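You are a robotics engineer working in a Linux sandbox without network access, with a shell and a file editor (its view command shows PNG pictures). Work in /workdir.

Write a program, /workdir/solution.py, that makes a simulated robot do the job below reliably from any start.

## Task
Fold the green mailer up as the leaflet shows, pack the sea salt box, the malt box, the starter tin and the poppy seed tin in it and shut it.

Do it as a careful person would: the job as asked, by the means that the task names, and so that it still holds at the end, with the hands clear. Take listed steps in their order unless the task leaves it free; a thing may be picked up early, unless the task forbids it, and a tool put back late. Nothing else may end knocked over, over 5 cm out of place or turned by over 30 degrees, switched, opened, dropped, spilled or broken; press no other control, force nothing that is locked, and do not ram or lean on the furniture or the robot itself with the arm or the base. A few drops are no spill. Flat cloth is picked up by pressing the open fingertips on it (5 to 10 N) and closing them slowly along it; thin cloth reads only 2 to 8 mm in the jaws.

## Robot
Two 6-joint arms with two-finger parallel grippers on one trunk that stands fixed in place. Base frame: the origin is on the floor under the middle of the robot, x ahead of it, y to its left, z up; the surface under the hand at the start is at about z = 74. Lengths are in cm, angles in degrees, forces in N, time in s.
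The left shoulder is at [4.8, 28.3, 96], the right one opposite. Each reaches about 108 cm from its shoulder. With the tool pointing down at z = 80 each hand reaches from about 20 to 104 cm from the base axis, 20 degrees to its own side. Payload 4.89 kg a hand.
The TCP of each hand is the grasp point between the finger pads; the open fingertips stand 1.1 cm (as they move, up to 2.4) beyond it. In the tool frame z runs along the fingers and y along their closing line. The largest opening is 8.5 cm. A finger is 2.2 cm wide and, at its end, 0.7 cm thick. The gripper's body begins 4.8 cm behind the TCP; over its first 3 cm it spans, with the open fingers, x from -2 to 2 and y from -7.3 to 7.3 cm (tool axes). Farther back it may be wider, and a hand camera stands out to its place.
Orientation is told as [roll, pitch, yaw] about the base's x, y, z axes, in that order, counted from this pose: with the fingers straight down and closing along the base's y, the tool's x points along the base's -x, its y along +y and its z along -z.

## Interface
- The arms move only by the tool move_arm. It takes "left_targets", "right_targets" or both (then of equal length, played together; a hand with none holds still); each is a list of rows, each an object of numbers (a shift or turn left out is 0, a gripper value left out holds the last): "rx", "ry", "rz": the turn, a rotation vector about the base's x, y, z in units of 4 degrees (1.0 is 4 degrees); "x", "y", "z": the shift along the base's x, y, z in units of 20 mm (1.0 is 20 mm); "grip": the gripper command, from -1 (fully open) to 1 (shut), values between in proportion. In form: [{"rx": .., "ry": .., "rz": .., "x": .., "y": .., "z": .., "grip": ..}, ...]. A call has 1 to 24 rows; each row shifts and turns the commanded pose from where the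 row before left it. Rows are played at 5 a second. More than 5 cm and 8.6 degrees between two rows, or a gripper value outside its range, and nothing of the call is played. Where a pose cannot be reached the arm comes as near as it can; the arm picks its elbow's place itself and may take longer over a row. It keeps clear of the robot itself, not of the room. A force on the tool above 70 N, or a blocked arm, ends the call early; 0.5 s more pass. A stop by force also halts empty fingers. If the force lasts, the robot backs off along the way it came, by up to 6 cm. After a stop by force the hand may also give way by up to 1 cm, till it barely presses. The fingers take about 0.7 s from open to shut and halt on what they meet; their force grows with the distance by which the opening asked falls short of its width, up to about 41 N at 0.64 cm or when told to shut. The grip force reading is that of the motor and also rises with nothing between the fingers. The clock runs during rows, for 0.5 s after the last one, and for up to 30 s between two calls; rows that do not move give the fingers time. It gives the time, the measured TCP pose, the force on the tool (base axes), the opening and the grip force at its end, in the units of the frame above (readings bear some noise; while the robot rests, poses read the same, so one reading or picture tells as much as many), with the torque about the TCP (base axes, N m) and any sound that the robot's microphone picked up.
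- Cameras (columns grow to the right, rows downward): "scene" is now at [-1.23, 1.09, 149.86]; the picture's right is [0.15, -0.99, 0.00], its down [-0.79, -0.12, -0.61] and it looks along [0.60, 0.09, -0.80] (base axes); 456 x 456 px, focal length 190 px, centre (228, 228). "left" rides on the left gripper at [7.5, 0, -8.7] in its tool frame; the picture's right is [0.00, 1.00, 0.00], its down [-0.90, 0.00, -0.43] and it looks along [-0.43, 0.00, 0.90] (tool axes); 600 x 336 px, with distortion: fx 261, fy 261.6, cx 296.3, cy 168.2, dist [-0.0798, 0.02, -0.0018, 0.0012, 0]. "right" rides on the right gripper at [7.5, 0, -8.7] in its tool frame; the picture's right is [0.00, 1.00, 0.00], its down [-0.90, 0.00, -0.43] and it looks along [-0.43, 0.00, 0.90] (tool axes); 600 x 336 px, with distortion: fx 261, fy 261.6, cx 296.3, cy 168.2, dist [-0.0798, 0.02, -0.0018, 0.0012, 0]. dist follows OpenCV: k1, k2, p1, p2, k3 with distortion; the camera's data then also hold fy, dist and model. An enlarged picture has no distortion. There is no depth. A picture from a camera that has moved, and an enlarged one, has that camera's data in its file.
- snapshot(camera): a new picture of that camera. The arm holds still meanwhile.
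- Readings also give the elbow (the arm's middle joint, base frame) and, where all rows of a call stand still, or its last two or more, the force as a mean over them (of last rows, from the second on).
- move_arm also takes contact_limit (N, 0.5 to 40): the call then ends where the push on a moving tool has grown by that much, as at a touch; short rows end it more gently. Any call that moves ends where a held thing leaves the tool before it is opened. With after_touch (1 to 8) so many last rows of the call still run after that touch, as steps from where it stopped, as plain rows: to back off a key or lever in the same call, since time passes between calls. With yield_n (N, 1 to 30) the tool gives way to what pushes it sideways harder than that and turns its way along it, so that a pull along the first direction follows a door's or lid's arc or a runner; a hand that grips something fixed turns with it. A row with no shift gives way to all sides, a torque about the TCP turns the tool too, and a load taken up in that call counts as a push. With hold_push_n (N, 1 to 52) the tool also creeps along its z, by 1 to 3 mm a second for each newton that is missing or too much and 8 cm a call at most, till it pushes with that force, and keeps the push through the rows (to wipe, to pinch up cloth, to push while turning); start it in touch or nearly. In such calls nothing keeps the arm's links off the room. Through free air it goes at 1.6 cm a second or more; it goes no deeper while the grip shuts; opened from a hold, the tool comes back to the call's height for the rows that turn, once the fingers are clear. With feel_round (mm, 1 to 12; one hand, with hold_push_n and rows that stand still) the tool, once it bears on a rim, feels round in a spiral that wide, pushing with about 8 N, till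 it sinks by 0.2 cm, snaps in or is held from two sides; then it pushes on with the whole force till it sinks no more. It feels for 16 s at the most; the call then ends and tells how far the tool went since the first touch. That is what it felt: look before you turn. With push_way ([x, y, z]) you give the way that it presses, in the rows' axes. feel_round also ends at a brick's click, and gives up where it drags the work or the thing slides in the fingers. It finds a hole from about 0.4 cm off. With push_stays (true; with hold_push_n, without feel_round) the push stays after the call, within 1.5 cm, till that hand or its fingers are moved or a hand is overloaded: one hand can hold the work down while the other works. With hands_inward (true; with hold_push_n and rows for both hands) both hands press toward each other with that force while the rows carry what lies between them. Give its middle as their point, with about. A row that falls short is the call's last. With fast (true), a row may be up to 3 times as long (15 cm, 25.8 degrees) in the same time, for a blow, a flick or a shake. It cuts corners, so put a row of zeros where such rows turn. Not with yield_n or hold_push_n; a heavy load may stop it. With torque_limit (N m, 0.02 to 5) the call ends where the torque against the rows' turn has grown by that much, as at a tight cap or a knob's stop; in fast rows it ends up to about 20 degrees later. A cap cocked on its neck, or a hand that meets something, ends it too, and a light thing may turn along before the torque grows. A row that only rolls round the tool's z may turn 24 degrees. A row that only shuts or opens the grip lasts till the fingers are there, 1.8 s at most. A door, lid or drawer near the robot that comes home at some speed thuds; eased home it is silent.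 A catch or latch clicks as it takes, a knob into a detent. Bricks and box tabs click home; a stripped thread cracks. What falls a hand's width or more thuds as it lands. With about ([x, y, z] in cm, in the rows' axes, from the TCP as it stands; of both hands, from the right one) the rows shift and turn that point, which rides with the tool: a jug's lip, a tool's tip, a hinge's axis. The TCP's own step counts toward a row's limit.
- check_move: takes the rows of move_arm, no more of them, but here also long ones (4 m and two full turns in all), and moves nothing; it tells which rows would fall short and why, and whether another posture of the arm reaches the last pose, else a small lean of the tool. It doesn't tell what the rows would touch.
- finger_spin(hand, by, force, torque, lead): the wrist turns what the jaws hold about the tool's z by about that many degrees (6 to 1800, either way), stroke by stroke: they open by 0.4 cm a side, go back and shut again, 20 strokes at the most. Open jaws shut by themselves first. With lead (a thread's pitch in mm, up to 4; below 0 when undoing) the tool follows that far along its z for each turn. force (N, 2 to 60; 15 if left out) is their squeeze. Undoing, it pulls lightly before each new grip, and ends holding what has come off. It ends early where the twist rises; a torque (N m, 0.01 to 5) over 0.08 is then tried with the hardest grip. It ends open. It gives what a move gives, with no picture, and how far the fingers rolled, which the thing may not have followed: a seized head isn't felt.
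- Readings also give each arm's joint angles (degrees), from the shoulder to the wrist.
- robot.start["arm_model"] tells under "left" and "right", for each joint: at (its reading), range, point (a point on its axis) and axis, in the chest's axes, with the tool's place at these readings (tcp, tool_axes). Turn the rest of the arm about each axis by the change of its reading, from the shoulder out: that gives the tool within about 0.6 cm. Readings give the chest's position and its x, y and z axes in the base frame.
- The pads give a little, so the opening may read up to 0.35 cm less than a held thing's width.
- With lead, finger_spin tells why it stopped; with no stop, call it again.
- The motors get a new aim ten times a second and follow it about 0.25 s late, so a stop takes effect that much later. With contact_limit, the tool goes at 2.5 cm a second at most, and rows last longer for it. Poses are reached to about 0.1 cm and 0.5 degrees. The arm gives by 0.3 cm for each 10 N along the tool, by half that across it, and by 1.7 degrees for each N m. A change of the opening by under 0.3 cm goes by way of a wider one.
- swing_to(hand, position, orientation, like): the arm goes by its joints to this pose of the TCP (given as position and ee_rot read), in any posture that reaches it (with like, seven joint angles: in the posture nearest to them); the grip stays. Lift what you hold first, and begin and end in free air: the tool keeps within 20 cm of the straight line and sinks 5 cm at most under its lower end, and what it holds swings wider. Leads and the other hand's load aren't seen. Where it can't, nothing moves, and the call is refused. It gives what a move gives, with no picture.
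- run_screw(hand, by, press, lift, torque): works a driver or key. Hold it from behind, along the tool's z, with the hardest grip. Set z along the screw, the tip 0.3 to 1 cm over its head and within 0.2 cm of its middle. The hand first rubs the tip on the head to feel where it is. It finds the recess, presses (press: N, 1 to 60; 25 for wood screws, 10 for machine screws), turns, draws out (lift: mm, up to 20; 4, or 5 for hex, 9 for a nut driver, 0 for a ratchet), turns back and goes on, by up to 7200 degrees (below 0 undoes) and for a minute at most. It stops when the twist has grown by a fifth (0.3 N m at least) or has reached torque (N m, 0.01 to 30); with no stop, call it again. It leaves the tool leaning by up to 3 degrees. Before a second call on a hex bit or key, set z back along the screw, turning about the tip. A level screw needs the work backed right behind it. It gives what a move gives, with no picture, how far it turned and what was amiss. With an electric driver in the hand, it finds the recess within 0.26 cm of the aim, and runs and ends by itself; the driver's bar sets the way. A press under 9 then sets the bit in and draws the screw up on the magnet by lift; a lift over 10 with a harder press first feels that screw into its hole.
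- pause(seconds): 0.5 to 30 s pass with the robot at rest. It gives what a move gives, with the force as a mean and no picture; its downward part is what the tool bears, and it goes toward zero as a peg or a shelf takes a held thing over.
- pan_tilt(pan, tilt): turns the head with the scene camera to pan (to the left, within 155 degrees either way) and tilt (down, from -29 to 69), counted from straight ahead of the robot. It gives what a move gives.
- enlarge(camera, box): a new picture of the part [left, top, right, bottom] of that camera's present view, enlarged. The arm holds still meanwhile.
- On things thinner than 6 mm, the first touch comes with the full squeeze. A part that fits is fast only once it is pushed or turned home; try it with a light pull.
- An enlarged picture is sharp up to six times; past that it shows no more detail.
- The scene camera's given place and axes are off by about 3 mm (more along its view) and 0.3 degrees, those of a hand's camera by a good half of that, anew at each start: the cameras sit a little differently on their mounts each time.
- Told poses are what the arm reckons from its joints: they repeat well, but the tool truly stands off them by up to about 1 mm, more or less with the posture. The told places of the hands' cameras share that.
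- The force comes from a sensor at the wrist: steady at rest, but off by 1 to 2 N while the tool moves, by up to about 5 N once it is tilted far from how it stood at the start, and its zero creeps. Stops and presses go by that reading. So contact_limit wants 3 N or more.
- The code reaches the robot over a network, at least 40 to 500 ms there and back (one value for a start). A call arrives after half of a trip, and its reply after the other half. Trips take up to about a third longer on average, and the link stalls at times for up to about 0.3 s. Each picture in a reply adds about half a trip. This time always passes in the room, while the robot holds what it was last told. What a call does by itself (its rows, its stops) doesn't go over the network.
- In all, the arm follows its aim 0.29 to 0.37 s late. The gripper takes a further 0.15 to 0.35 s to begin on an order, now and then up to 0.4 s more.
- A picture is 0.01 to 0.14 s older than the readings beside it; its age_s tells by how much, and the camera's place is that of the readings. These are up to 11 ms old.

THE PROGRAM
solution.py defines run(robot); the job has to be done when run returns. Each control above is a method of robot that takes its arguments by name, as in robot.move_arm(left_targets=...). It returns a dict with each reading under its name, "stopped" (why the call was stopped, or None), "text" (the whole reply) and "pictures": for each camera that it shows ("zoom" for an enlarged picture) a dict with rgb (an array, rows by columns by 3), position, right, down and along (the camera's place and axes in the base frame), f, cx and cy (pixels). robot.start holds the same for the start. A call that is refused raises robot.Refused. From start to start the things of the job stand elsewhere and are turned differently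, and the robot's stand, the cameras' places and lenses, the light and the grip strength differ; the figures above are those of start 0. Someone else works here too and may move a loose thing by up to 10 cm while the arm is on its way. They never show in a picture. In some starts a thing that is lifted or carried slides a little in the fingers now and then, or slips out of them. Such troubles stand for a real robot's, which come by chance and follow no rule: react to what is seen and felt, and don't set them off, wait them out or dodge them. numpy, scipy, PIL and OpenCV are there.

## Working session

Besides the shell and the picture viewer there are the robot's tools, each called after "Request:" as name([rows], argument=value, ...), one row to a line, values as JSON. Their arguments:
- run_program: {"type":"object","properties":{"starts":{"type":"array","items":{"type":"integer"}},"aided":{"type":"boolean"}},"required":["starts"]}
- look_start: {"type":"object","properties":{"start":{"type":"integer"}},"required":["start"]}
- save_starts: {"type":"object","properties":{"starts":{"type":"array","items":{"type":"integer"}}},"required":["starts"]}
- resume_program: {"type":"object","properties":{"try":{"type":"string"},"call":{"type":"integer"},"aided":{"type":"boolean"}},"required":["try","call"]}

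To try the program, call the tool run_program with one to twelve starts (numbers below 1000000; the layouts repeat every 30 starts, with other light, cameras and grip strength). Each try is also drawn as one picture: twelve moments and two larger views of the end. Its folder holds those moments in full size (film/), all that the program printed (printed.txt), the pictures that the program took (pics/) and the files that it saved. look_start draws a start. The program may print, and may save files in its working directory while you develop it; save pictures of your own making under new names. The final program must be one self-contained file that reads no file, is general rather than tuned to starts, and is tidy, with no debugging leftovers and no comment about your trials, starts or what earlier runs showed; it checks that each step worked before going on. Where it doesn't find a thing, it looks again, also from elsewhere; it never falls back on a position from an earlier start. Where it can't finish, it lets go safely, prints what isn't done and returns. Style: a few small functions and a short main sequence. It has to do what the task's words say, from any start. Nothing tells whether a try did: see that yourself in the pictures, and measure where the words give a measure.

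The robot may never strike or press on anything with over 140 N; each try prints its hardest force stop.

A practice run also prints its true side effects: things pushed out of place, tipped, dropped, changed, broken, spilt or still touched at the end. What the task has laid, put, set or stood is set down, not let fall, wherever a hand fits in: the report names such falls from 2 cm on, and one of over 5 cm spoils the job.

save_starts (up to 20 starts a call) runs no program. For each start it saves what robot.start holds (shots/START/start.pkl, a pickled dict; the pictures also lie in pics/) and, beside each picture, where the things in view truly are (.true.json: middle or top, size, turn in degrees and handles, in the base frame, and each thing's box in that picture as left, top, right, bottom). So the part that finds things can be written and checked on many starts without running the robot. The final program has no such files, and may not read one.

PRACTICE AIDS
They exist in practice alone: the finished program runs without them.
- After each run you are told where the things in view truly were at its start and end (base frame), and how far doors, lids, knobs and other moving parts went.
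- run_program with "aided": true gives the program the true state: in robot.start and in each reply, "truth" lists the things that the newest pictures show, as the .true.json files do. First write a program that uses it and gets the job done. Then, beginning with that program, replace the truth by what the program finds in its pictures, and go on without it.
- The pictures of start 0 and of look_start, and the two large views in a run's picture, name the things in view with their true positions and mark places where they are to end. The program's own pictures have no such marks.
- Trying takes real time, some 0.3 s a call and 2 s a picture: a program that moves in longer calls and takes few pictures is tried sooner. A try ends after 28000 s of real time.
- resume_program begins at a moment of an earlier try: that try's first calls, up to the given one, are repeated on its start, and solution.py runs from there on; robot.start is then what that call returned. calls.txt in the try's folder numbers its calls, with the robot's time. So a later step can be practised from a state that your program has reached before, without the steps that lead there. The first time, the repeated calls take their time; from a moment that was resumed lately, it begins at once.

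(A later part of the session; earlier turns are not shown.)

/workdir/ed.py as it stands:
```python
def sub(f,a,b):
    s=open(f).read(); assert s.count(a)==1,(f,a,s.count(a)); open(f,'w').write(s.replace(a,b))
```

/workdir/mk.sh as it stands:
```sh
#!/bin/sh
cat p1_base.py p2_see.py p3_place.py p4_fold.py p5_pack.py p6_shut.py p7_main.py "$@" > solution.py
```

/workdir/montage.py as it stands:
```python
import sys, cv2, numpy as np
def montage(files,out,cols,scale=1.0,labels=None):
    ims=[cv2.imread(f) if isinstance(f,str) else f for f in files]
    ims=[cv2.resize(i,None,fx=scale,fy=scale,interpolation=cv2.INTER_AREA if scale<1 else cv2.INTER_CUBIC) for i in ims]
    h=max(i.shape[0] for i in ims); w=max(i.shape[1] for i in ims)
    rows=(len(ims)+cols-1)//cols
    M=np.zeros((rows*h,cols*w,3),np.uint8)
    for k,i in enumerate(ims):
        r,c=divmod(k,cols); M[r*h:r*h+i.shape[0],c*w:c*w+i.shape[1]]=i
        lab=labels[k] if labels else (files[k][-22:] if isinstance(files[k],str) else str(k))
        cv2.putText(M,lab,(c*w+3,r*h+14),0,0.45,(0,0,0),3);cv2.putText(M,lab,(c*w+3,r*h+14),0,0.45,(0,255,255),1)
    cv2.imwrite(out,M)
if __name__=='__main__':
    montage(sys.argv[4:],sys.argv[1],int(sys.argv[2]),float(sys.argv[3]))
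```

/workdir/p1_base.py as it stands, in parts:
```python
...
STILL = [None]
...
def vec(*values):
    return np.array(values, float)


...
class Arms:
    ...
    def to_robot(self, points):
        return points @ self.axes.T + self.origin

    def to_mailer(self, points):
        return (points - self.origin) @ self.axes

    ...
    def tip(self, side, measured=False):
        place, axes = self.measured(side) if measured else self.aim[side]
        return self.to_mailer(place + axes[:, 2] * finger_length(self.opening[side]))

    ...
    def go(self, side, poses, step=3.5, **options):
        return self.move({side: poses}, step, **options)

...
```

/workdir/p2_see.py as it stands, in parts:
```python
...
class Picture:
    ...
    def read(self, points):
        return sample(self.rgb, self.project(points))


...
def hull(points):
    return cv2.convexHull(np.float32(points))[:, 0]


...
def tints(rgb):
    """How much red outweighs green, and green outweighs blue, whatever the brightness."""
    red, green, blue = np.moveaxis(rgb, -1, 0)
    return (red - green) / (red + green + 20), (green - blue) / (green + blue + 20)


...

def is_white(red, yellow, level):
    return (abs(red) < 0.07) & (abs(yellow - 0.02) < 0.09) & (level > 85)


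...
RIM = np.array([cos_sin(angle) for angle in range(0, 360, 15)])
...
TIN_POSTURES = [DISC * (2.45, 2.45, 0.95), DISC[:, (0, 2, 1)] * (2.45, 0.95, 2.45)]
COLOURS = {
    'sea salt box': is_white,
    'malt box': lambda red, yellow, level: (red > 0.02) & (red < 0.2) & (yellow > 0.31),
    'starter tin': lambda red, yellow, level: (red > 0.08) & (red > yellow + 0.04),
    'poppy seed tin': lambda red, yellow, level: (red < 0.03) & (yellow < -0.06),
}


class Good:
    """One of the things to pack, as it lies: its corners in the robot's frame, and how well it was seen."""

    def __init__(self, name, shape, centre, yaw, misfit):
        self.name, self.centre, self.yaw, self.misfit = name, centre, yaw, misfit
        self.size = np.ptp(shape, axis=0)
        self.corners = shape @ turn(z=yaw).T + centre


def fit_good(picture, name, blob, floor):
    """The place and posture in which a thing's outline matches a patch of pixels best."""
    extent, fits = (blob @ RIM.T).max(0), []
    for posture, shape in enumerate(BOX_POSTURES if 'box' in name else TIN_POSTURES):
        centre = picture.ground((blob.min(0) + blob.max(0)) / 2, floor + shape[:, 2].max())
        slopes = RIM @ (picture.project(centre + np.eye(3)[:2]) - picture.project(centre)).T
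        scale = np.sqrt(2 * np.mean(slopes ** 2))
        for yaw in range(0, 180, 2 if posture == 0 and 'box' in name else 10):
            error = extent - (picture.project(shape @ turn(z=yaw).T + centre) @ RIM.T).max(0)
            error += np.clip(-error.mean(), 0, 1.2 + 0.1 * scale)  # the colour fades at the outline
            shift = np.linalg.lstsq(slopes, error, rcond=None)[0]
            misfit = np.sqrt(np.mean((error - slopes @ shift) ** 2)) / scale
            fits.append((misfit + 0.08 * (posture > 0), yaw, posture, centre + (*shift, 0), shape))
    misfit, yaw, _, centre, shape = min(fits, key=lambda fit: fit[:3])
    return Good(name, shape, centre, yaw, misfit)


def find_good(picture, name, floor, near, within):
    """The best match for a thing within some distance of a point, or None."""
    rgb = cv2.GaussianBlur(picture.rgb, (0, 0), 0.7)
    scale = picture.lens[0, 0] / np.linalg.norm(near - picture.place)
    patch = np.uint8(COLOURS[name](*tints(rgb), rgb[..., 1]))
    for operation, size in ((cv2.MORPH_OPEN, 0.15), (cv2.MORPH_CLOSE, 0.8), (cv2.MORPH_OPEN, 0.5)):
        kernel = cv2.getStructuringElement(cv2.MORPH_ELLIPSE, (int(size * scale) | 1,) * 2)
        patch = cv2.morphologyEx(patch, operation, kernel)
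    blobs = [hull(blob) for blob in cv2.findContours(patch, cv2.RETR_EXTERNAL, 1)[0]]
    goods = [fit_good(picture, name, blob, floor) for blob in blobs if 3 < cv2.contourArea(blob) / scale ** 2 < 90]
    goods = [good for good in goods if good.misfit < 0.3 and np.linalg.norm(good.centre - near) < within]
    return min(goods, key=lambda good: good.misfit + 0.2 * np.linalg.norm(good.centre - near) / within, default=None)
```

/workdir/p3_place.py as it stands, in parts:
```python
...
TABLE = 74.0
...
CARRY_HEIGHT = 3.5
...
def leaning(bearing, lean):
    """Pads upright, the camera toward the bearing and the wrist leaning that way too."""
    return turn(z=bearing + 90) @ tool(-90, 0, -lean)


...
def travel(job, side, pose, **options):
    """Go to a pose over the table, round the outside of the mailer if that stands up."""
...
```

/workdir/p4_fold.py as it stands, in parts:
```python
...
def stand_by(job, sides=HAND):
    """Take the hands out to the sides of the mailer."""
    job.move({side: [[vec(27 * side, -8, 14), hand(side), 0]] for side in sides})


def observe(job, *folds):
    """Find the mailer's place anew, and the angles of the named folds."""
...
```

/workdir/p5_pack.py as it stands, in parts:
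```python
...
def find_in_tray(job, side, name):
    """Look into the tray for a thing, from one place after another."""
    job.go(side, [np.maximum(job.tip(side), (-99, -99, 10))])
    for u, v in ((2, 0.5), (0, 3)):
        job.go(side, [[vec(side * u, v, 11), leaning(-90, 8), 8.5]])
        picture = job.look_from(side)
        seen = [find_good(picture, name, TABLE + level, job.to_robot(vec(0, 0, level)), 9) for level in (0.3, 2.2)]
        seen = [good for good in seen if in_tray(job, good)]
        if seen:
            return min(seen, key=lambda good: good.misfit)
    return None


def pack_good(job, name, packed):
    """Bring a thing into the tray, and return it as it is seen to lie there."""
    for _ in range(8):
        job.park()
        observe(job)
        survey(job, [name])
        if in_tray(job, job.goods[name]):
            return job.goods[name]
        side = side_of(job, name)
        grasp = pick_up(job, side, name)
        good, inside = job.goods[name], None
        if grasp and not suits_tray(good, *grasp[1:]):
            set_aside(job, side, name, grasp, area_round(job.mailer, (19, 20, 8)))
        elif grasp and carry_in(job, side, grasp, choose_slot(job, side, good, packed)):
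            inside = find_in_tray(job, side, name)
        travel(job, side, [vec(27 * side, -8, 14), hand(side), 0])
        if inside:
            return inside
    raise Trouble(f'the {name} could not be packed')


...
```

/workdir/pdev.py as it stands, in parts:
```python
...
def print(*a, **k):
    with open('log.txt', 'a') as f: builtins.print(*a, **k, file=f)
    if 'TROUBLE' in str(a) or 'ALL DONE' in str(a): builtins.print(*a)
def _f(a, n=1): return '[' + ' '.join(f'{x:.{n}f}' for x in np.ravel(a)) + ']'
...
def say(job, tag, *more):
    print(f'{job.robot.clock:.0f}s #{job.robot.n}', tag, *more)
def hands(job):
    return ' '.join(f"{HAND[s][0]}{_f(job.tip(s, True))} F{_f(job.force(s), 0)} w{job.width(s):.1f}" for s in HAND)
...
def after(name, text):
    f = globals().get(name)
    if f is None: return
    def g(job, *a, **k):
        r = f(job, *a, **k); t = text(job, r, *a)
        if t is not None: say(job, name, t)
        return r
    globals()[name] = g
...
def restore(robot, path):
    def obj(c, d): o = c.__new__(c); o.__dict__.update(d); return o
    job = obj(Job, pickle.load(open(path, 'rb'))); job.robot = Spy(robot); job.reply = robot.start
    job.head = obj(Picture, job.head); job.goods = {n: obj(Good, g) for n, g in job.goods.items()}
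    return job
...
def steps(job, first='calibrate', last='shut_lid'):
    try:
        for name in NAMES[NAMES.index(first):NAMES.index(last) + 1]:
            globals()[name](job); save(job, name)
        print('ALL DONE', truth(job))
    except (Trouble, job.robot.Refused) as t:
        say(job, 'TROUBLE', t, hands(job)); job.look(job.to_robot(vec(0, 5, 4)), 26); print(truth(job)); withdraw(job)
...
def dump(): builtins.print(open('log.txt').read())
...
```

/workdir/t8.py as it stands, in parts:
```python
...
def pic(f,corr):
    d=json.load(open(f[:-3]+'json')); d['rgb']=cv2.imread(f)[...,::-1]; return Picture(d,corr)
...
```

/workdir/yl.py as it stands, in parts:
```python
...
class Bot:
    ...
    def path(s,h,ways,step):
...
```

Request:
resume_program(try="081_start20", call=199, aided=true)

```text
start 20: the program ran to its end; ended at 773 s after 158 calls; force stops 0; side effects: none; picture: runs/082_start20/film.png
truly, at the start (base frame, cm): green mailer middle [76.1, -5.8, 74.1], turned -115.0 degrees; sea salt box middle [72.1, 31.0, 74.9], turned -129.0 degrees; green mailer inside top [76.5, -5.9, 74.3], turned -115.0 degrees; malt box middle [86.9, -35.5, 74.9], turned 171.0 degrees; starter tin middle [89.8, 23.2, 74.9], turned 129.0 degrees; poppy seed tin middle [101.3, -34.0, 74.9], turned 5.0 degrees; blue handle middle [75.9, 41.0, 77.0], turned 0.0 degrees; red handle middle [85.9, 40.0, 77.0], turned 0.0 degrees; yellow handle middle [74.9, 49.5, 77.0], turned 0.0 degrees; green mailer right inner wall middle [68.1, -23.1, 74.1], turned to 0.0 degrees (shut 90.0, open 0.0); green mailer right wall top middle [69.5, -20.1, 74.1], turned to 0.0 degrees (shut 90.0, open 0.0); green handle middle [84.9, 48.5, 77.0],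 turned 0.0 degrees; green mailer right outer wall middle [70.9, -17.0, 74.1], turned to -0.0 degrees (shut 90.0, open 0.0); green mailer left front ear middle [73.3, 8.0, 74.1], turned to -0.0 degrees (shut 90.0, open 0.0); green mailer right back ear middle [78.9, -19.6, 74.1], turned to 0.0 degrees (shut 90.0, open 0.0); green mailer left inner wall middle [84.0, 11.6, 74.1], turned to 0.0 degrees (shut 90.0, open 0.0)
truly, at the end (base frame, cm): green mailer middle [77.2, -4.1, 74.1], turned -90.0 degrees; sea salt box middle [77.3, -1.1, 75.2], turned -179.0 degrees; green mailer inside top [77.6, -4.1, 74.3], turned -90.0 degrees; malt box middle [77.2, -6.9, 75.2], turned -180.0 degrees; starter tin middle [77.2, -0.5, 77.1], turned 124.0 degrees; poppy seed tin middle [77.2, -7.4, 77.1], turned 7.0 degrees; green mailer right lid wing middle [82.4, -14.5, 85.5], turned to 1.1 degrees (shut 90.0, open 0.0); green mailer right wall top middle [77.2, -13.1, 80.3], turned to 83.7 degrees (shut 90.0, open 0.0); green mailer right front ear middle [74.1, -13.1, 77.1], turned to 89.5 degrees (shut 90.0, open 0.0); green mailer right outer wall middle [77.2, -13.4, 77.2], turned to 89.6 degrees (shut 90.0, open 0.0); green mailer right inner wall middle [77.2, -12.7, 77.3], turned to 95.6 degrees (shut 90.0, open 0.0); yellow handle middle [74.9, 49.5, 77.0], turned 0.0 degrees; blue handle middle [75.9, 41.0, 77.0], turned 0.0 degrees; green mailer front wall middle [71.7, -4.1, 77.2], turned to 88.6 degrees (shut 90.0, open 0.0); green mailer tuck flap middle [82.3, -4.1, 93.4], turned to 0.9 degrees (shut 90.0, open 0.0); green mailer lid middle [82.5, -4.1, 85.5], turned to 0.4 degrees (shut 90.0, open 0.0)
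truly, parts that move: green mailer right inner wall turns from 90 (shut) to 0 (open) degrees: 0 at the start, 0 to 100 on the way, 95.6 at the end; green mailer right wall top turns from 90 (shut) to 0 (open) degrees: 0 at the start, 0 to 99.2 on the way, 83.7 at the end; green mailer right outer wall turns from 90 (shut) to 0 (open) degrees: -0 at the start, -0 to 90.3 on the way, 89.6 at the end; green mailer left front ear turns from 90 (shut) to 0 (open) degrees: -0 at the start, -0 to 168.2 on the way, 89.5 at the end; green mailer right back ear turns from 90 (shut) to 0 (open) degrees: 0 at the start, -55.3 to 157.8 on the way, 89.5 at the end; green mailer left inner wall turns from 90 (shut) to 0 (open) degrees: 0 at the start, 0 to 110.1 on the way, 98.6 at the end; green mailer right front ear turns from 90 (shut) to 0 (open) degrees: -0 at the start, -0 to 167.5 on the way, 89.5 at the end; green mailer back wall turns from 90 (shut) to 0 (open) degrees: -0 at the start, -0.2 to 156.5 on the way, 90.3 at the end
ALL DONE err [0.05 -0.05] -0.0 | BW=90 FW=89 LBE=90 LFE=90 LIW=99 LOW=90 LWT=81 RBE=90 RFE=90 RIW=96 ROW=90 RWT=84
484s #2 observe [77.2 -4.1 -90.1] e[0.1 -0.0]-0
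515s #19 pick_up [-177.9 38.0 5.8] w5.79 sea [77 9]m0.12 e[-0.0 -0.8]
531s #24 put_down True [-24.6 -0.7 0.6]
539s #27 observe [77.2 -4.1 -90.1] e[0.1 -0.0]-0
560s #39 pick_up [-69.9 8.0 3.8] w3.80 sea [76 21]m0.05 e[0.2 0.1]
560s #39 choose_slot [-2.8 0.4 0.3]
573s #44 put_down True [-2.8 0.4 0.9]
578s #48 find_in_tray [-3.0 0.8 1.2] m0.20 e[0.6 0.2 0.0]
587s #51 observe [77.2 -4.0 -90.2] e[0.0 -0.0]-0
607s #63 pick_up [-99.8 8.0 3.8] w3.84 malt[87 -35]m0.07 e[0.3 0.0]
607s #63 choose_slot [2.8 0.4 0.3]
620s #68 put_down True [2.8 0.4 0.9]
626s #72 find_in_tray [2.8 0.4 1.2] m0.14 e[0.3 0.1 0.0]
633s #75 observe [77.1 -4.1 -90.1] e[0.0 -0.1]-0
654s #87 pick_up [-84.9 8.0 4.9] w4.88 star[90 23]m0.09 e[0.4 0.1]
654s #87 choose_slot [-3.3 0.4 2.2]
668s #92 put_down True [-3.3 0.4 2.8]
673s #96 find_in_tray [-3.4 0.4 3.2] m0.07 e[0.4 0.1 0.1]
682s #99 observe [77.1 -4.1 -90.1] e[0.0 -0.1]-0
718s #132 pick_up [-94.9 18.0 4.9] w4.88 popp[100 -24]m0.19 e[0.6 -0.0]
718s #132 choose_slot [3.3 0.4 2.2]
   stop: stopped in row 16 (right hand): the held thing left the tool
729s #136 observe [77.2 -4.2 -90.0] e[0.1 -0.0]-0
750s #148 pick_up [-90.0 8.0 4.9] w4.85 popp[76 -28]m0.12 e[0.4 -0.0]
750s #148 choose_slot [3.3 0.4 2.2]
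763s #153 put_down True [3.3 0.4 2.8]
767s #157 find_in_tray [3.2 0.5 3.2] m0.10 e[0.4 0.1 0.1]
773s #158 SAVED pack_goods
ALL DONE err [0.05 -0.05] -0.0 | BW=90 FW=89 LBE=90 LFE=90 LIW=99 LOW=90 LWT=81 RBE=90 RFE=90 RIW=96 ROW=90 RWT=84
```

```bash
cd /workdir; grep "SAVED fold_side_walls" runs/081_start25/log.txt runs/081_start28/log.txt; cat > drop.py <<'E'
_carry = carry_in
def carry_in(job, side, grasp, slot):
    u = DROPS.pop(0) if DROPS else None
    if u is None: return _carry(job, side, grasp, slot)
    _, lean, width = grasp
    travel(job, side, [vec(17 * side, -1, CARRY_HEIGHT), leaning(-90, lean), 0], carrying=True)
    job.go(side, [vec(17 * side, -1, 8), vec(u * side, -0.6, 8), STILL, [None, None, width + 1], STILL, STILL, STILL, [None, None, 0]], 2.5, yielding=True)
    say(job, 'DROPPED at', u)
    return True
E
cat > main.py <<'E'
DROPS = [8.2, 6.3, 3, 7.5]
def run(robot):
    job = restore(robot, '/workdir/runs/081_start25/job_fold_side_walls.pkl')
    steps(job, 'pack_goods', 'shut_lid'); dump()
E
./mk.sh pdev.py drop.py main.py
```

```text
runs/081_start25/log.txt:342s #162 SAVED fold_side_walls
runs/081_start28/log.txt:340s #168 SAVED fold_side_walls
```

Request:
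resume_program(try="081_start25", call=162, aided=true)

```text
start 25: the program ran to its end; ended at 456 s after 77 calls; force stops 0; side effects: none; picture: runs/083_start25/film.png
truly, at the start (base frame, cm): green mailer middle [72.3, -3.4, 74.1], turned -113.0 degrees; sea salt box middle [88.1, 25.3, 74.9], turned 89.0 degrees; green mailer inside top [72.7, -3.6, 74.3], turned -113.0 degrees; malt box middle [94.7, -37.6, 74.9], turned 83.0 degrees; starter tin middle [71.2, 29.8, 74.9], turned -55.0 degrees; poppy seed tin middle [67.6, -36.4, 74.9], turned -37.0 degrees; green mailer right inner wall middle [64.9, -21.1, 74.1], turned to 0.0 degrees (shut 90.0, open 0.0); green mailer right wall top middle [66.2, -18.0, 74.1], turned to 0.0 degrees (shut 90.0, open 0.0); green mailer right outer wall middle [67.5, -14.9, 74.1], turned to -0.0 degrees (shut 90.0, open 0.0); green mailer right front ear middle [60.3, -10.7, 74.1], turned to -0.0 degrees (shut 90.0, open 0.0); green mailer right back ear middle [75.6, -17.1, 74.1], turned to 0.0 degrees (shut 90.0, open 0.0); green mailer left front ear middle [69.0, 10.3, 74.1], turned to -0.0 degrees (shut 90.0, open 0.0); green mailer front wall middle [64.5, -0.2, 74.1], turned to 0.0 degrees (shut 90.0, open 0.0); green mailer right lid wing middle [83.8, -19.5, 74.1], turned to 0.0 degrees (shut 90.0, open 0.0); blue handle middle [70.9, 46.0, 77.0], turned 0.0 degrees; green mailer back wall middle [80.1, -6.7, 74.1], turned to -0.0 degrees (shut 90.0, open 0.0)
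truly, at the end (base frame, cm): green mailer middle [72.5, -0.6, 74.1], turned -89.0 degrees; sea salt box middle [71.6, 4.1, 75.2], turned 2.0 degrees; green mailer inside top [72.9, -0.6, 74.3], turned -89.0 degrees; malt box middle [72.2, -6.9, 75.2], turned 3.0 degrees; starter tin middle [71.2, 29.8, 74.9], turned -55.0 degrees; poppy seed tin middle [67.6, -36.4, 74.9], turned -37.0 degrees; blue handle middle [70.9, 46.0, 77.0], turned 0.0 degrees; yellow handle middle [69.9, 54.5, 77.0], turned 0.0 degrees; red handle middle [80.9, 45.0, 77.0], turned 0.0 degrees; green handle middle [79.9, 53.5, 77.0], turned 0.0 degrees; blue t-shirt middle [74.7, -63.5, 76.2], its own corners (two of the hem, then the upper outer ends) [[79.8, -61.2, 74.3], [74.3, -64.1, 74.2], [71.5, -57.3, 74.1], [79.1, -75.0, 74.1]], the middle of its top edge [70.2, -67.0, 74.2], 22% lying open; carrying post middle [91.4, 51.0, 80.8], turned -90.0 degrees
truly, parts that move: green mailer right inner wall turns from 90 (shut) to 0 (open) degrees: 0 at the start, 0 to 108.9 on the way, 98.5 at the end; green mailer right wall top turns from 90 (shut) to 0 (open) degrees: 0 at the start, 0 to 98.2 on the way, 80.7 at the end; green mailer right outer wall turns from 90 (shut) to 0 (open) degrees: -0 at the start, -0 to 89.9 on the way, 89.6 at the end; green mailer right front ear turns from 90 (shut) to 0 (open) degrees: -0 at the start, -0 to 166.4 on the way, 89.5 at the end; green mailer right back ear turns from 90 (shut) to 0 (open) degrees: 0 at the start, -67.7 to 158 on the way, 89.5 at the end; green mailer left front ear turns from 90 (shut) to 0 (open) degrees: -0 at the start, -0 to 168.3 on the way, 89.5 at the end; green mailer front wall turns from 90 (shut) to 0 (open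) degrees: 0 at the start, -2.9 to 89.9 on the way, 89 at the end; green mailer right lid wing turns from 90 (shut) to 0 (open) degrees: 0 at the start, 0 to 6.2 on the way, 1.1 at the end
448s #72 TROUBLE not found: malt box l[-47.2 -17.2 19.9] F[-0 0 -1] w0.0 r[44.8 -20.0 20.0] F[0 0 0] w0.0
345s #2 observe [72.5 -0.6 -88.6] e[0.0 0.1]0
362s #15 pick_up [-1.4 8.0 3.8] w3.81 sea [88 25]m0.13 e[0.1 0.2]
362s #15 choose_slot [-2.8 0.4 0.3]
371s #17 DROPPED at 8.2
375s #21 find_in_tray [-4.7 -0.6 1.2] m0.12 e[0.1 -0.1 0.0]
382s #24 observe [72.5 -0.6 -88.6] e[0.0 0.1]0
399s #37 pick_up [-7.4 8.0 3.8] w3.81 malt[95 -38]m0.07 e[-0.0 -0.2]
399s #37 choose_slot [2.8 0.4 0.3]
410s #40 DROPPED at 6.3
423s #50 observe [72.6 -0.6 -88.3] e[0.0 0.1]1
448s #72 TROUBLE not found: malt box l[-47.2 -17.2 19.9] F[-0 0 -1] w0.0 r[44.8 -20.0 20.0] F[0 0 0] w0.0
err [0.03 0.09] 0.7 | BW=90 FW=89 LBE=90 LFE=90 LIW=98 LOW=90 LWT=81 RBE=90 RFE=90 RIW=98 ROW=90 RWT=81
```

```bash
cd /workdir/runs/083_start25/pics; ls *.png | tr '\n' ' '; f=$(ls *.png | tail -15 | head -12); python3 /workdir/montage.py /tmp/a.png 4 0.5 $f
```

```text
196_zoom.png 198_zoom.png 199_zoom.png 200_zoom.png 205_left.png 210_left.png 219_left.png 222_zoom.png 223_zoom.png 224_zoom.png 229_right.png 233_right.png 243_right.png 246_right.png 250_zoom.png 251_zoom.png 252_zoom.png 255_left.png 258_left.png 261_left.png 265_right.png 268_right.png 272_right.png 274_zoom.png 
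```

View /tmp/a.png

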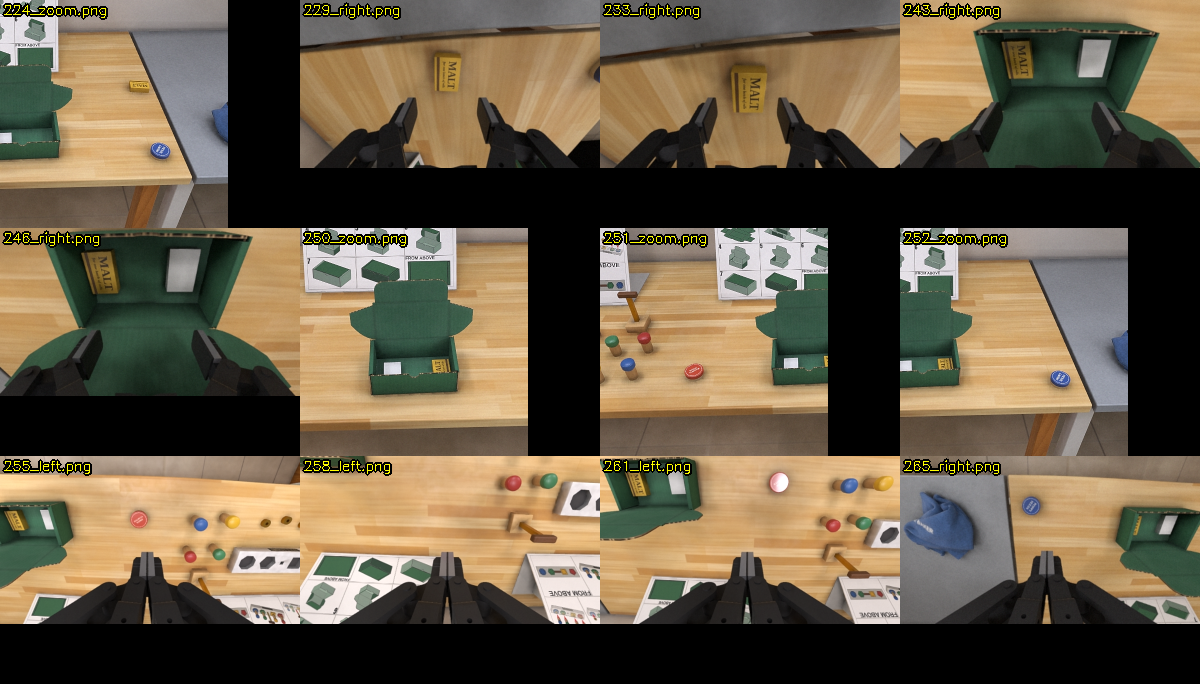

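```bash
cd /workdir; cat > t14.py <<'E'
exec(open('t8.py').read().split("if __name__")[0])
job=restore(R,'runs/081_start25/job_fold_side_walls.pkl')
out=[]
for f,name in (('243_right','malt box'),('246_right','malt box'),('255_left','malt box'),('252_zoom','malt box')):
    p=pic(f'runs/083_start25/pics/{f}.png',job.correction if 'zoom' in f else (np.eye(3),np.zeros(3)))
    rgb=cv2.GaussianBlur(p.rgb,(0,0),0.7); near=job.to_robot(vec(0,0,0.3))
    scale=p.lens[0,0]/np.linalg.norm(near-p.place)
    patch=np.uint8(COLOURS[name](*tints(rgb),rgb[...,1])); raw=patch.copy()
    for op,size in ((cv2.MORPH_OPEN,0.15),(cv2.MORPH_CLOSE,0.8),(cv2.MORPH_OPEN,0.5)):
        patch=cv2.morphologyEx(patch,op,cv2.getStructuringElement(cv2.MORPH_ELLIPSE,(int(size*scale)|1,)*2))
    for b in [hull(b) for b in cv2.findContours(patch,cv2.RETR_EXTERNAL,1)[0]]:
        a=cv2.contourArea(b)/scale**2
        if a>3:
            g=fit_good(p,name,b,74.3); print(f,round(a),round(g.misfit,2),job.to_mailer(g.centre).round(1),g.size)
    im=p.rgb.copy(); im[raw>0]=im[raw>0]*0.5+(127,0,0); im[patch>0]=im[patch>0]*0.5+(0,0,127)
    out.append(cv2.resize(np.uint8(im)[...,::-1],(600,336)))
cv2.imwrite('/tmp/a.png',np.vstack([np.hstack(out[:2]),np.hstack(out[2:])]))
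E
python3 t14.py
```

```text
243_right 23 0.31 [ 5.4 -1.5  3.2] [3.8 1.9 5.8]
246_right 28 0.31 [ 5.2 -0.9  3.2] [3.8 1.9 5.8]
255_left 10 1.83 [-68.3   0.    1.2] [5.8 3.8 1.9]
255_left 8 2.0 [-74.7  -0.9   1.2] [5.8 3.8 1.9]
255_left 25 0.96 [-56.   -0.9   3.2] [3.8 1.9 5.8]
255_left 50 0.4 [ 6.2 -0.3  1.2] [5.8 3.8 1.9]
252_zoom 8 1.3 [5.9 1.4 1.2] [5.8 3.8 1.9]
```

View /tmp/a.png

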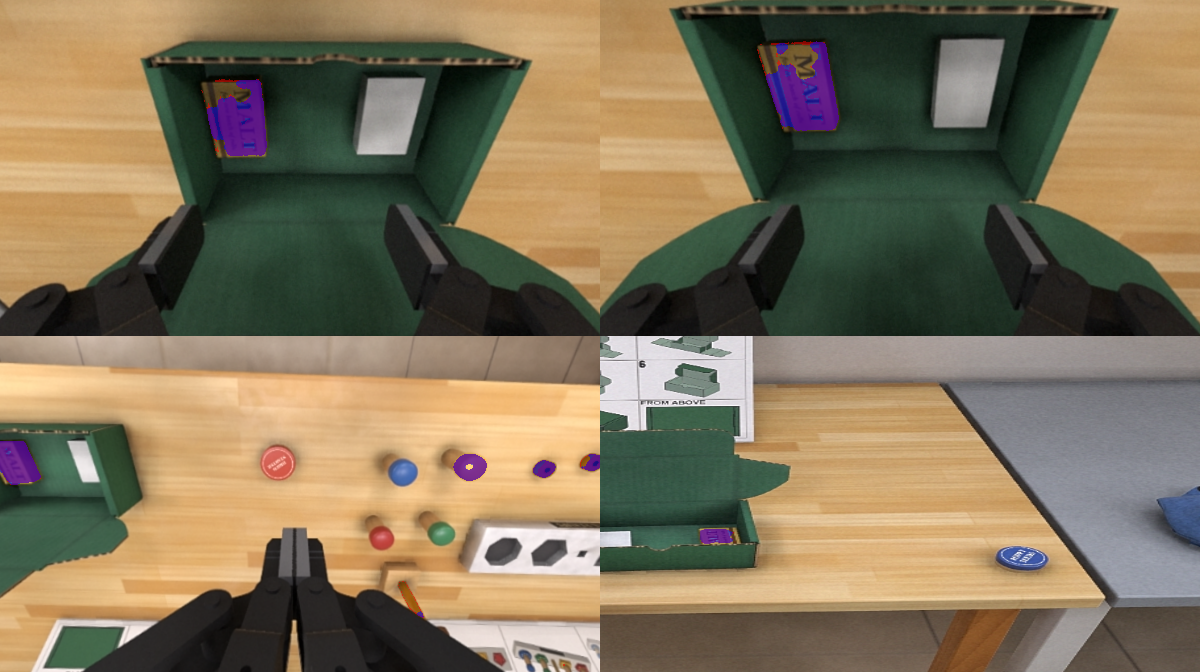

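```bash
cd /workdir; cat > t15.py <<'E'
exec(open('t8.py').read().split("if __name__")[0])
p=pic('runs/083_start25/pics/243_right.png',(np.eye(3),np.zeros(3)))
rgb=cv2.GaussianBlur(p.rgb,(0,0),0.7); r,y=tints(rgb)
np.set_printoptions(linewidth=200,precision=2,suppress=True)
print(r[84:156:10,204:266:5]); print(y[84:156:10,204:266:5]); print(rgb[84:156:10,204:266:5,1].round())
E
python3 t15.py
```

```text
[[ 0.1   0.09  0.1   0.1   0.1   0.1   0.1   0.11  0.11  0.1   0.1   0.09 -0.14]
 [ 0.08  0.1   0.11  0.1   0.1   0.11  0.1   0.09  0.09  0.1   0.11  0.1  -0.06]
 [-0.04  0.11  0.14  0.11  0.11  0.12  0.1   0.1   0.1   0.11  0.11  0.11  0.01]
 [-0.17  0.1   0.14  0.11  0.12  0.11  0.11  0.12  0.12  0.11  0.12  0.12  0.05]
 [-0.2   0.04  0.11  0.14  0.12  0.12  0.12  0.13  0.11  0.11  0.12  0.11  0.08]
 [-0.21 -0.18  0.11  0.15  0.11  0.12  0.11  0.12  0.11  0.12  0.11  0.12  0.1 ]
 [-0.2  -0.19  0.07  0.12  0.12  0.12  0.12  0.11  0.11  0.11  0.13  0.11  0.11]
 [-0.22 -0.19 -0.12  0.1   0.13  0.11  0.11  0.11  0.11  0.1   0.1   0.1   0.09]]
[[0.24 0.08 0.23 0.27 0.28 0.28 0.28 0.31 0.32 0.34 0.35 0.43 0.18]
 [0.27 0.2  0.18 0.29 0.24 0.3  0.29 0.26 0.19 0.26 0.35 0.39 0.26]
 [0.26 0.3  0.16 0.36 0.34 0.35 0.34 0.27 0.26 0.3  0.39 0.38 0.27]
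 [0.11 0.37 0.26 0.35 0.41 0.38 0.41 0.4  0.38 0.4  0.42 0.41 0.3 ]
 [0.15 0.32 0.35 0.33 0.48 0.48 0.44 0.4  0.33 0.38 0.43 0.43 0.35]
 [0.16 0.16 0.36 0.23 0.39 0.44 0.4  0.38 0.37 0.39 0.41 0.43 0.43]
 [0.17 0.14 0.32 0.27 0.29 0.39 0.35 0.38 0.29 0.31 0.31 0.39 0.39]
 [0.15 0.14 0.19 0.3  0.18 0.35 0.35 0.35 0.35 0.34 0.34 0.35 0.3 ]]
[[ 73.  41.  72.  76.  79.  77.  80.  80.  69.  66.  63.  31.  18.]
 [ 54.  46.  48.  70.  50.  70.  59.  67.  46.  41.  68.  47.  14.]
 [ 18.  65.  35.  80.  68.  77.  81.  75.  61.  51.  83.  80.  25.]
 [ 28.  64.  37.  67.  79.  76.  86.  61.  76.  91.  95.  99.  48.]
 [ 36.  25.  60.  37.  74.  54.  80.  45.  65.  93.  93.  99.  66.]
 [ 40.  25.  73.  36.  81.  64.  83.  80.  98.  98.  95. 101.  71.]
 [ 43.  35.  51.  69.  70.  97.  74. 101.  55.  56.  51. 116.  89.]
 [ 46.  39.  28. 108.  56. 112. 110. 109. 115. 118. 118. 118. 116.]]
```

```bash
cd /workdir; python3 - <<'E'
from ed import sub
sub('p2_see.py','''    'poppy seed tin': lambda red, yellow, level: (red < 0.03) & (yellow < -0.06),
}
''','''    'poppy seed tin': lambda red, yellow, level: (red < 0.03) & (yellow < -0.06),
}
COLOURS_IN_SHADE = {
    **COLOURS,
    'sea salt box': lambda red, yellow, level: is_white(red, yellow, 1.6 * level),
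    'malt box': lambda red, yellow, level: (red > 0.02) & (yellow > 0.2),
}
''')
sub('p2_see.py','def find_good(picture, name, floor, near, within):','def find_good(picture, name, floor, near, within, colours=COLOURS):')
sub('p2_see.py','np.uint8(COLOURS[name](','np.uint8(colours[name](')
sub('p5_pack.py','''        seen = [find_good(picture, name, TABLE + level, job.to_robot(vec(0, 0, level)), 9) for level in (0.3, 2.2)]
''','''        seen = [find_good(picture, name, TABLE + level, job.to_robot(vec(0, 0, level)), 9, colours)
                for level in (0.3, 2.2) for colours in (COLOURS, COLOURS_IN_SHADE)]
''')
sub('p5_pack.py','''def pack_good(job, name, packed):''','''def draw_from_walls(job, side, good):
    """Slide a thing inward under a fingertip, while it lies where a wing or the flap has to come down."""
    for _ in range(4):
        centre, (u, v, _) = job.to_mailer(good.centre), job.to_mailer(good.corners).T
        if abs(u).max() < 7 and v.min() > -4.1:
            break
        top = np.clip(centre, (-5.5, -3.8, 0), (5.5, 2, 9)) + (0, 0, good.size[2] / 2)
        job.go(side, [[vec(*top[:2], 11), leaning(-90, 8), 0], top + (0, 0, 2)])
        job.go(side, [top - (0, 0, 2.5)], 0.15, contact_limit=3)
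        job.go(side, [job.tip(side) + np.clip(centre, (-3, 0, 0), (3, 9, 9)) - centre], 0.4, yielding=True)
        job.go(side, [np.maximum(job.tip(side), (-99, -99, 11))])
        stand_by(job, [side])
        observe(job)
        good = find_in_tray(job, side, good.name) or good
    return good


def pack_good(job, name, packed):''')
sub('p5_pack.py','''            inside = find_in_tray(job, side, name)
''','''            inside = find_in_tray(job, side, name)
            inside = inside and draw_from_walls(job, side, inside)
''')
E
cat >> pdev.py <<'E'
after('draw_from_walls', lambda j, r, *a: f"{_f(j.to_mailer(r.centre))} {_f(r.size)}")
E
./mk.sh pdev.py drop.py main.py
```

```text
(no output)
```

Request:
resume_program(try="081_start25", call=162, aided=true)

```text
start 25: the program ran to its end; ended at 564 s after 138 calls; force stops 0; side effects: none; picture: runs/084_start25/film.png
truly, at the start (base frame, cm): green mailer middle [72.3, -3.4, 74.1], turned -113.0 degrees; sea salt box middle [88.1, 25.3, 74.9], turned 89.0 degrees; green mailer inside top [72.7, -3.6, 74.3], turned -113.0 degrees; malt box middle [94.7, -37.6, 74.9], turned 83.0 degrees; starter tin middle [71.2, 29.8, 74.9], turned -55.0 degrees; poppy seed tin middle [67.6, -36.4, 74.9], turned -37.0 degrees; green mailer right inner wall middle [64.9, -21.1, 74.1], turned to 0.0 degrees (shut 90.0, open 0.0); green mailer right wall top middle [66.2, -18.0, 74.1], turned to 0.0 degrees (shut 90.0, open 0.0); green mailer right outer wall middle [67.5, -14.9, 74.1], turned to -0.0 degrees (shut 90.0, open 0.0); green mailer right front ear middle [60.3, -10.7, 74.1], turned to -0.0 degrees (shut 90.0, open 0.0); green mailer right back ear middle [75.6, -17.1,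 74.1], turned to 0.0 degrees (shut 90.0, open 0.0); green mailer left front ear middle [69.0, 10.3, 74.1], turned to -0.0 degrees (shut 90.0, open 0.0); green mailer front wall middle [64.5, -0.2, 74.1], turned to 0.0 degrees (shut 90.0, open 0.0); green mailer right lid wing middle [83.8, -19.5, 74.1], turned to 0.0 degrees (shut 90.0, open 0.0); blue handle middle [70.9, 46.0, 77.0], turned 0.0 degrees; green mailer back wall middle [80.1, -6.7, 74.1], turned to -0.0 degrees (shut 90.0, open 0.0)
truly, at the end (base frame, cm): green mailer middle [72.4, -0.6, 74.1], turned -89.0 degrees; sea salt box middle [71.5, 4.1, 75.2], turned 2.0 degrees; green mailer inside top [72.8, -0.6, 74.3], turned -89.0 degrees; malt box middle [72.1, -6.8, 75.2], turned 1.0 degrees; starter tin middle [71.9, -1.9, 75.2], turned 46.0 degrees; poppy seed tin middle [67.6, -36.4, 74.9], turned -37.0 degrees; blue handle middle [70.9, 46.0, 77.0], turned 0.0 degrees; yellow handle middle [69.9, 54.5, 77.0], turned 0.0 degrees; red handle middle [80.9, 45.0, 77.0], turned 0.0 degrees; green handle middle [79.9, 53.5, 77.0], turned 0.0 degrees; blue t-shirt middle [74.7, -63.5, 76.2], its own corners (two of the hem, then the upper outer ends) [[79.8, -61.2, 74.3], [74.3, -64.1, 74.2], [71.5, -57.3, 74.1], [79.1, -75.0, 74.1]], the middle of its top edge [70.2, -67.0, 74.2], 22% lying open; carrying post middle [91.4, 51.0, 80.8], turned -90.0 degrees
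truly, parts that move: green mailer right inner wall turns from 90 (shut) to 0 (open) degrees: 0 at the start, 0 to 98.5 on the way, 98.5 at the end; green mailer right wall top turns from 90 (shut) to 0 (open) degrees: 0 at the start, 0 to 80.7 on the way, 80.7 at the end; green mailer right outer wall turns from 90 (shut) to 0 (open) degrees: -0 at the start, -0 to 89.6 on the way, 89.6 at the end; green mailer right front ear turns from 90 (shut) to 0 (open) degrees: -0 at the start, -0 to 89.5 on the way, 89.5 at the end; green mailer right back ear turns from 90 (shut) to 0 (open) degrees: 0 at the start, 0 to 89.5 on the way, 89.5 at the end; green mailer left front ear turns from 90 (shut) to 0 (open) degrees: -0 at the start, -0 to 89.5 on the way, 89.5 at the end; green mailer front wall turns from 90 (shut) to 0 (open) degrees: 0 at the start, 0 to 89.1 on the way, 89 at the end; green mailer right lid wing turns from 90 (shut) to 0 (open) degrees: 0 at the start, 0 to 1.1 on the way, 1.1 at the end
556s #133 TROUBLE not found: starter tin l[-47.0 -17.4 20.0] F[0 -0 -1] w0.0 r[44.9 -19.7 20.0] F[0 0 -0] w0.0
344s #2 observe [72.5 -0.6 -88.6] e[0.0 0.1]0
362s #15 pick_up [-1.4 8.0 3.8] w3.81 sea [88 25]m0.13 e[0.0 0.3]
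362s #15 choose_slot [-2.8 0.4 0.3]
371s #17 DROPPED at 8.2
375s #21 find_in_tray [-4.7 -0.8 1.2] m0.10 e[0.1 -0.0 0.0]
375s #21 draw_from_walls [-4.7 -0.8 1.2] [5.8 3.8 1.9]
382s #24 observe [72.5 -0.6 -88.6] e[0.0 0.1]0
399s #37 pick_up [-7.4 8.0 3.8] w3.81 malt[95 -38]m0.06 e[-0.0 -0.1]
399s #37 choose_slot [2.8 0.4 0.3]
410s #40 DROPPED at 6.3
414s #44 find_in_tray [6.3 -0.4 1.2] m0.07 e[0.1 -0.1 0.0]
426s #50 observe [72.5 -0.6 -88.6] e[-0.0 0.1]0
431s #54 find_in_tray [6.4 -0.4 1.2] m0.11 e[0.1 -0.2 0.0]
445s #60 observe [72.5 -0.6 -88.6] e[-0.0 0.1]0
450s #64 find_in_tray [6.3 -0.5 1.2] m0.08 e[0.1 -0.1 0.0]
462s #70 observe [72.5 -0.6 -88.6] e[-0.0 0.1]0
469s #74 find_in_tray [6.3 -0.4 1.2] m0.07 e[0.1 -0.1 0.0]
482s #80 observe [72.5 -0.6 -88.6] e[0.0 0.1]0
489s #84 find_in_tray [6.3 -0.4 1.2] m0.08 e[0.1 -0.1 0.0]
489s #84 draw_from_walls [6.3 -0.4 1.2] [5.8 3.8 1.9]
495s #87 observe [72.5 -0.6 -88.6] e[-0.0 0.1]0
509s #99 pick_up [-96.4 8.0 4.9] w4.88 star[71 30]m0.11 e[0.1 0.0]
509s #99 choose_slot [-3.3 0.4 2.2]
517s #101 DROPPED at 3
531s #111 observe [72.6 -0.6 -88.6] e[0.0 0.2]0
556s #133 TROUBLE not found: starter tin l[-47.0 -17.4 20.0] F[0 -0 -1] w0.0 r[44.9 -19.7 20.0] F[0 0 -0] w0.0
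err [0.02 0.15] 0.4 | BW=90 FW=89 LBE=90 LFE=90 LIW=98 LOW=90 LWT=81 RBE=90 RFE=90 RIW=98 ROW=90 RWT=81
```

```bash
cd /workdir/runs/084_start25/pics; f=$(ls *.png | tail -13 | head -6); python3 /workdir/montage.py /tmp/a.png 3 0.7 $f; grep -n "" ../calls.txt | sed -n '44,52p'
```

```text
44:44 79.7 s move_arm
45:45 82.7 s move_arm
46:46 85.0 s move_arm
47:47 86.8 s move_arm
48:48 86.9 s enlarge
49:49 92.7 s move_arm
50:50 95.8 s move_arm
51:51 97.0 s move_arm
52:52 98.0 s move_arm
```

View /tmp/a.png

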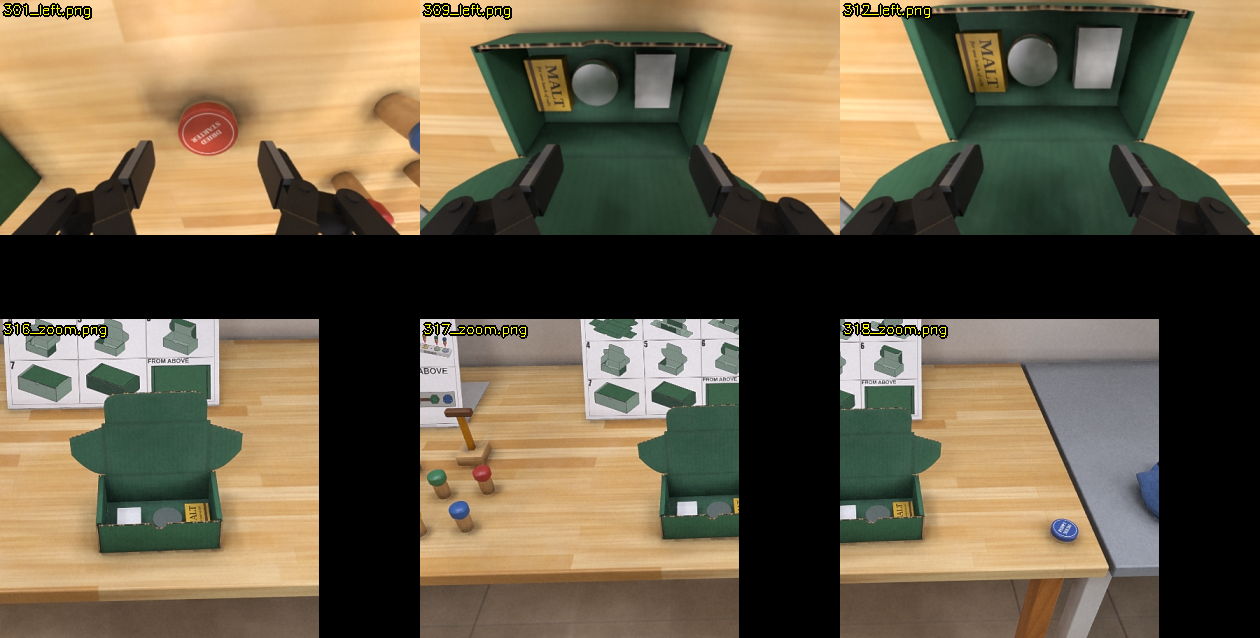

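```bash
cd /workdir; cat > t16.py <<'E'
exec(open('t8.py').read().split("if __name__")[0])
import os
grey=lambda r,y,l: is_white(r,y,1.6*l)
ALT={'sea salt box':grey,'malt box':lambda r,y,l:(r>0.02)&(y>0.24),'starter tin':grey}
from multiprocessing import Pool
def one(run):
    out=[]
    if not os.path.exists(run+'/job_place_blank.pkl'): return out
    job=restore(R,run+'/job_place_blank.pkl')
    n=int(re.search(r'#(\d+) SAVED place_blank',open(run+'/log.txt').read()).group(1))
    calls=[l.split()[3] for l in open(run+'/calls.txt') if l[0].isdigit()]
    k=sum(c=='enlarge' for c in calls[:n]); fs=sorted(glob.glob(run+'/pics/*zoom.png'))[k-2:k]
    for f in fs:
        p=pic(f,job.correction)
        for name in ALT:
            g=find_good(p,name,74,vec(82,0,74),58,ALT)
            if g and -2<g.centre[0]-job.edge[0]<48:
                d=np.linalg.norm(g.centre-job.goods[name].centre)
                if d>1.5: out.append((f[5:],name,g.centre.round(0).tolist(),round(g.misfit,2),g.size.tolist()))
    return out
with Pool(4) as P:
    for o in P.map(one,sorted(glob.glob('runs/07[79]_*')+glob.glob('runs/08[01]_*'))):
        for x in o: print(x)
for f in ('309_left','312_left'):
    job=restore(R,'runs/081_start25/job_fold_side_walls.pkl')
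    p=pic(f'runs/084_start25/pics/{f}.png',(np.eye(3),np.zeros(3)))
    for lv in (0.3,2.2):
        g=find_good(p,'starter tin',74+lv,job.to_robot(vec(0,0,lv)),9,ALT); print(f,lv,g and (job.to_mailer(g.centre).round(1),round(g.misfit,2)))
E
python3 t16.py
```

```text
('079_start12/pics/089_zoom.png', 'malt box', [87.0, -44.0, 75.0], np.float64(0.28), [5.8, 3.8, 1.9])
309_left 0.3 (array([ 1.6, -0.5,  1.2]), np.float64(0.12))
309_left 2.2 None
312_left 0.3 (array([ 1.5, -0.5,  1.2]), np.float64(0.12))
312_left 2.2 (array([ 1.3, -1.1,  3.2]), np.float64(0.26))
```

```bash
cd /workdir; python3 - <<'E'
from ed import sub
s=open('p2_see.py').read()
a=s.index('COLOURS = {'); b=s.index('class Good:')
s=s[:a]+'''COLOURS = {  # how each thing usually looks, and how it looks in the shade or overturned
    'sea salt box': (is_white, is_grey),
    'malt box': (lambda red, yellow, level: (red > 0.02) & (red < 0.2) & (yellow > 0.31),
                 lambda red, yellow, level: (red > 0.02) & (red < 0.2) & (yellow > 0.23)),
    'starter tin': (lambda red, yellow, level: (red > 0.08) & (red > yellow + 0.04), is_grey),
    'poppy seed tin': (lambda red, yellow, level: (red < 0.03) & (yellow < -0.06), is_grey),
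}


'''+s[b:]
a=s.index('def find_good(')
s=s[:a]+'''def patches(picture, colour, scale):
    """The outlines of the patches of a colour that are about as large as one of the goods."""
    rgb = cv2.GaussianBlur(picture.rgb, (0, 0), 0.7)
    mask = np.uint8(colour(*tints(rgb), rgb[..., 1]))
    for operation, size in ((cv2.MORPH_OPEN, 0.15), (cv2.MORPH_CLOSE, 0.8), (cv2.MORPH_OPEN, 0.5)):
        kernel = cv2.getStructuringElement(cv2.MORPH_ELLIPSE, (int(size * scale) | 1,) * 2)
        mask = cv2.morphologyEx(mask, operation, kernel)
    found = [hull(contour) for contour in cv2.findContours(mask, cv2.RETR_EXTERNAL, cv2.CHAIN_APPROX_NONE)[0]]
    return [patch for patch in found if 3 < cv2.contourArea(patch) / scale ** 2 < 90]


def find_good(picture, name, floor, near, within):
    """The best match for a thing within some distance of a point, or None."""
    scale = picture.lens[0, 0] / np.linalg.norm(near - picture.place)
    goods = [fit_good(picture, name, patch, floor, doubt)
             for colour, doubt in zip(COLOURS[name], (0, 0.1)) for patch in patches(picture, colour, scale)]
    goods = [good for good in goods if good.misfit < 0.3 and np.linalg.norm(good.centre - near) < within]
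    return min(goods, key=lambda good: good.misfit + 0.2 * np.linalg.norm(good.centre - near) / within, default=None)
'''
s=s.replace('def fit_good(picture, name, blob, floor):','def fit_good(picture, name, patch, floor, doubt):').replace('(blob @ RIM.T)','(patch @ RIM.T)').replace('(blob.min(0) + blob.max(0))','(patch.min(0) + patch.max(0))').replace('return Good(name, shape, centre, yaw, misfit)','return Good(name, shape, centre, yaw, misfit + doubt)')
s=s.replace('''def is_white(red, yellow, level):
    return (abs(red) < 0.07) & (abs(yellow - 0.02) < 0.09) & (level > 85)
''','''def is_grey(red, yellow, level):
    return (abs(red) < 0.07) & (abs(yellow - 0.02) < 0.09) & (level > 53)


def is_white(red, yellow, level):
    return is_grey(red, yellow, level) & (level > 85)
''')
open('p2_see.py','w').write(s)
sub('p5_pack.py','''        seen = [find_good(picture, name, TABLE + level, job.to_robot(vec(0, 0, level)), 9, colours)
                for level in (0.3, 2.2) for colours in (COLOURS, COLOURS_IN_SHADE)]
''','''        seen = [find_good(picture, name, TABLE + level, job.to_robot(vec(0, 0, level)), 9) for level in (0.3, 2.2)]
''')
sub('p5_pack.py','''        job.go(side, [job.tip(side) + np.clip(centre, (-3, 0, 0), (3, 9, 9)) - centre], 0.4, yielding=True)
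''','''        say(job, 'touch', _f(top), hands(job))
        job.go(side, [STILL, STILL, STILL, job.tip(side) + np.clip(centre, (-3, 0, 0), (3, 9, 9)) - centre], 0.3,
               hold_push_n=4, push_way=[0, 0, -1])
        say(job, 'drawn', hands(job))
''')
E
grep -n blob p*.py; ./mk.sh pdev.py drop.py main.py
```

```text
(no output)
```

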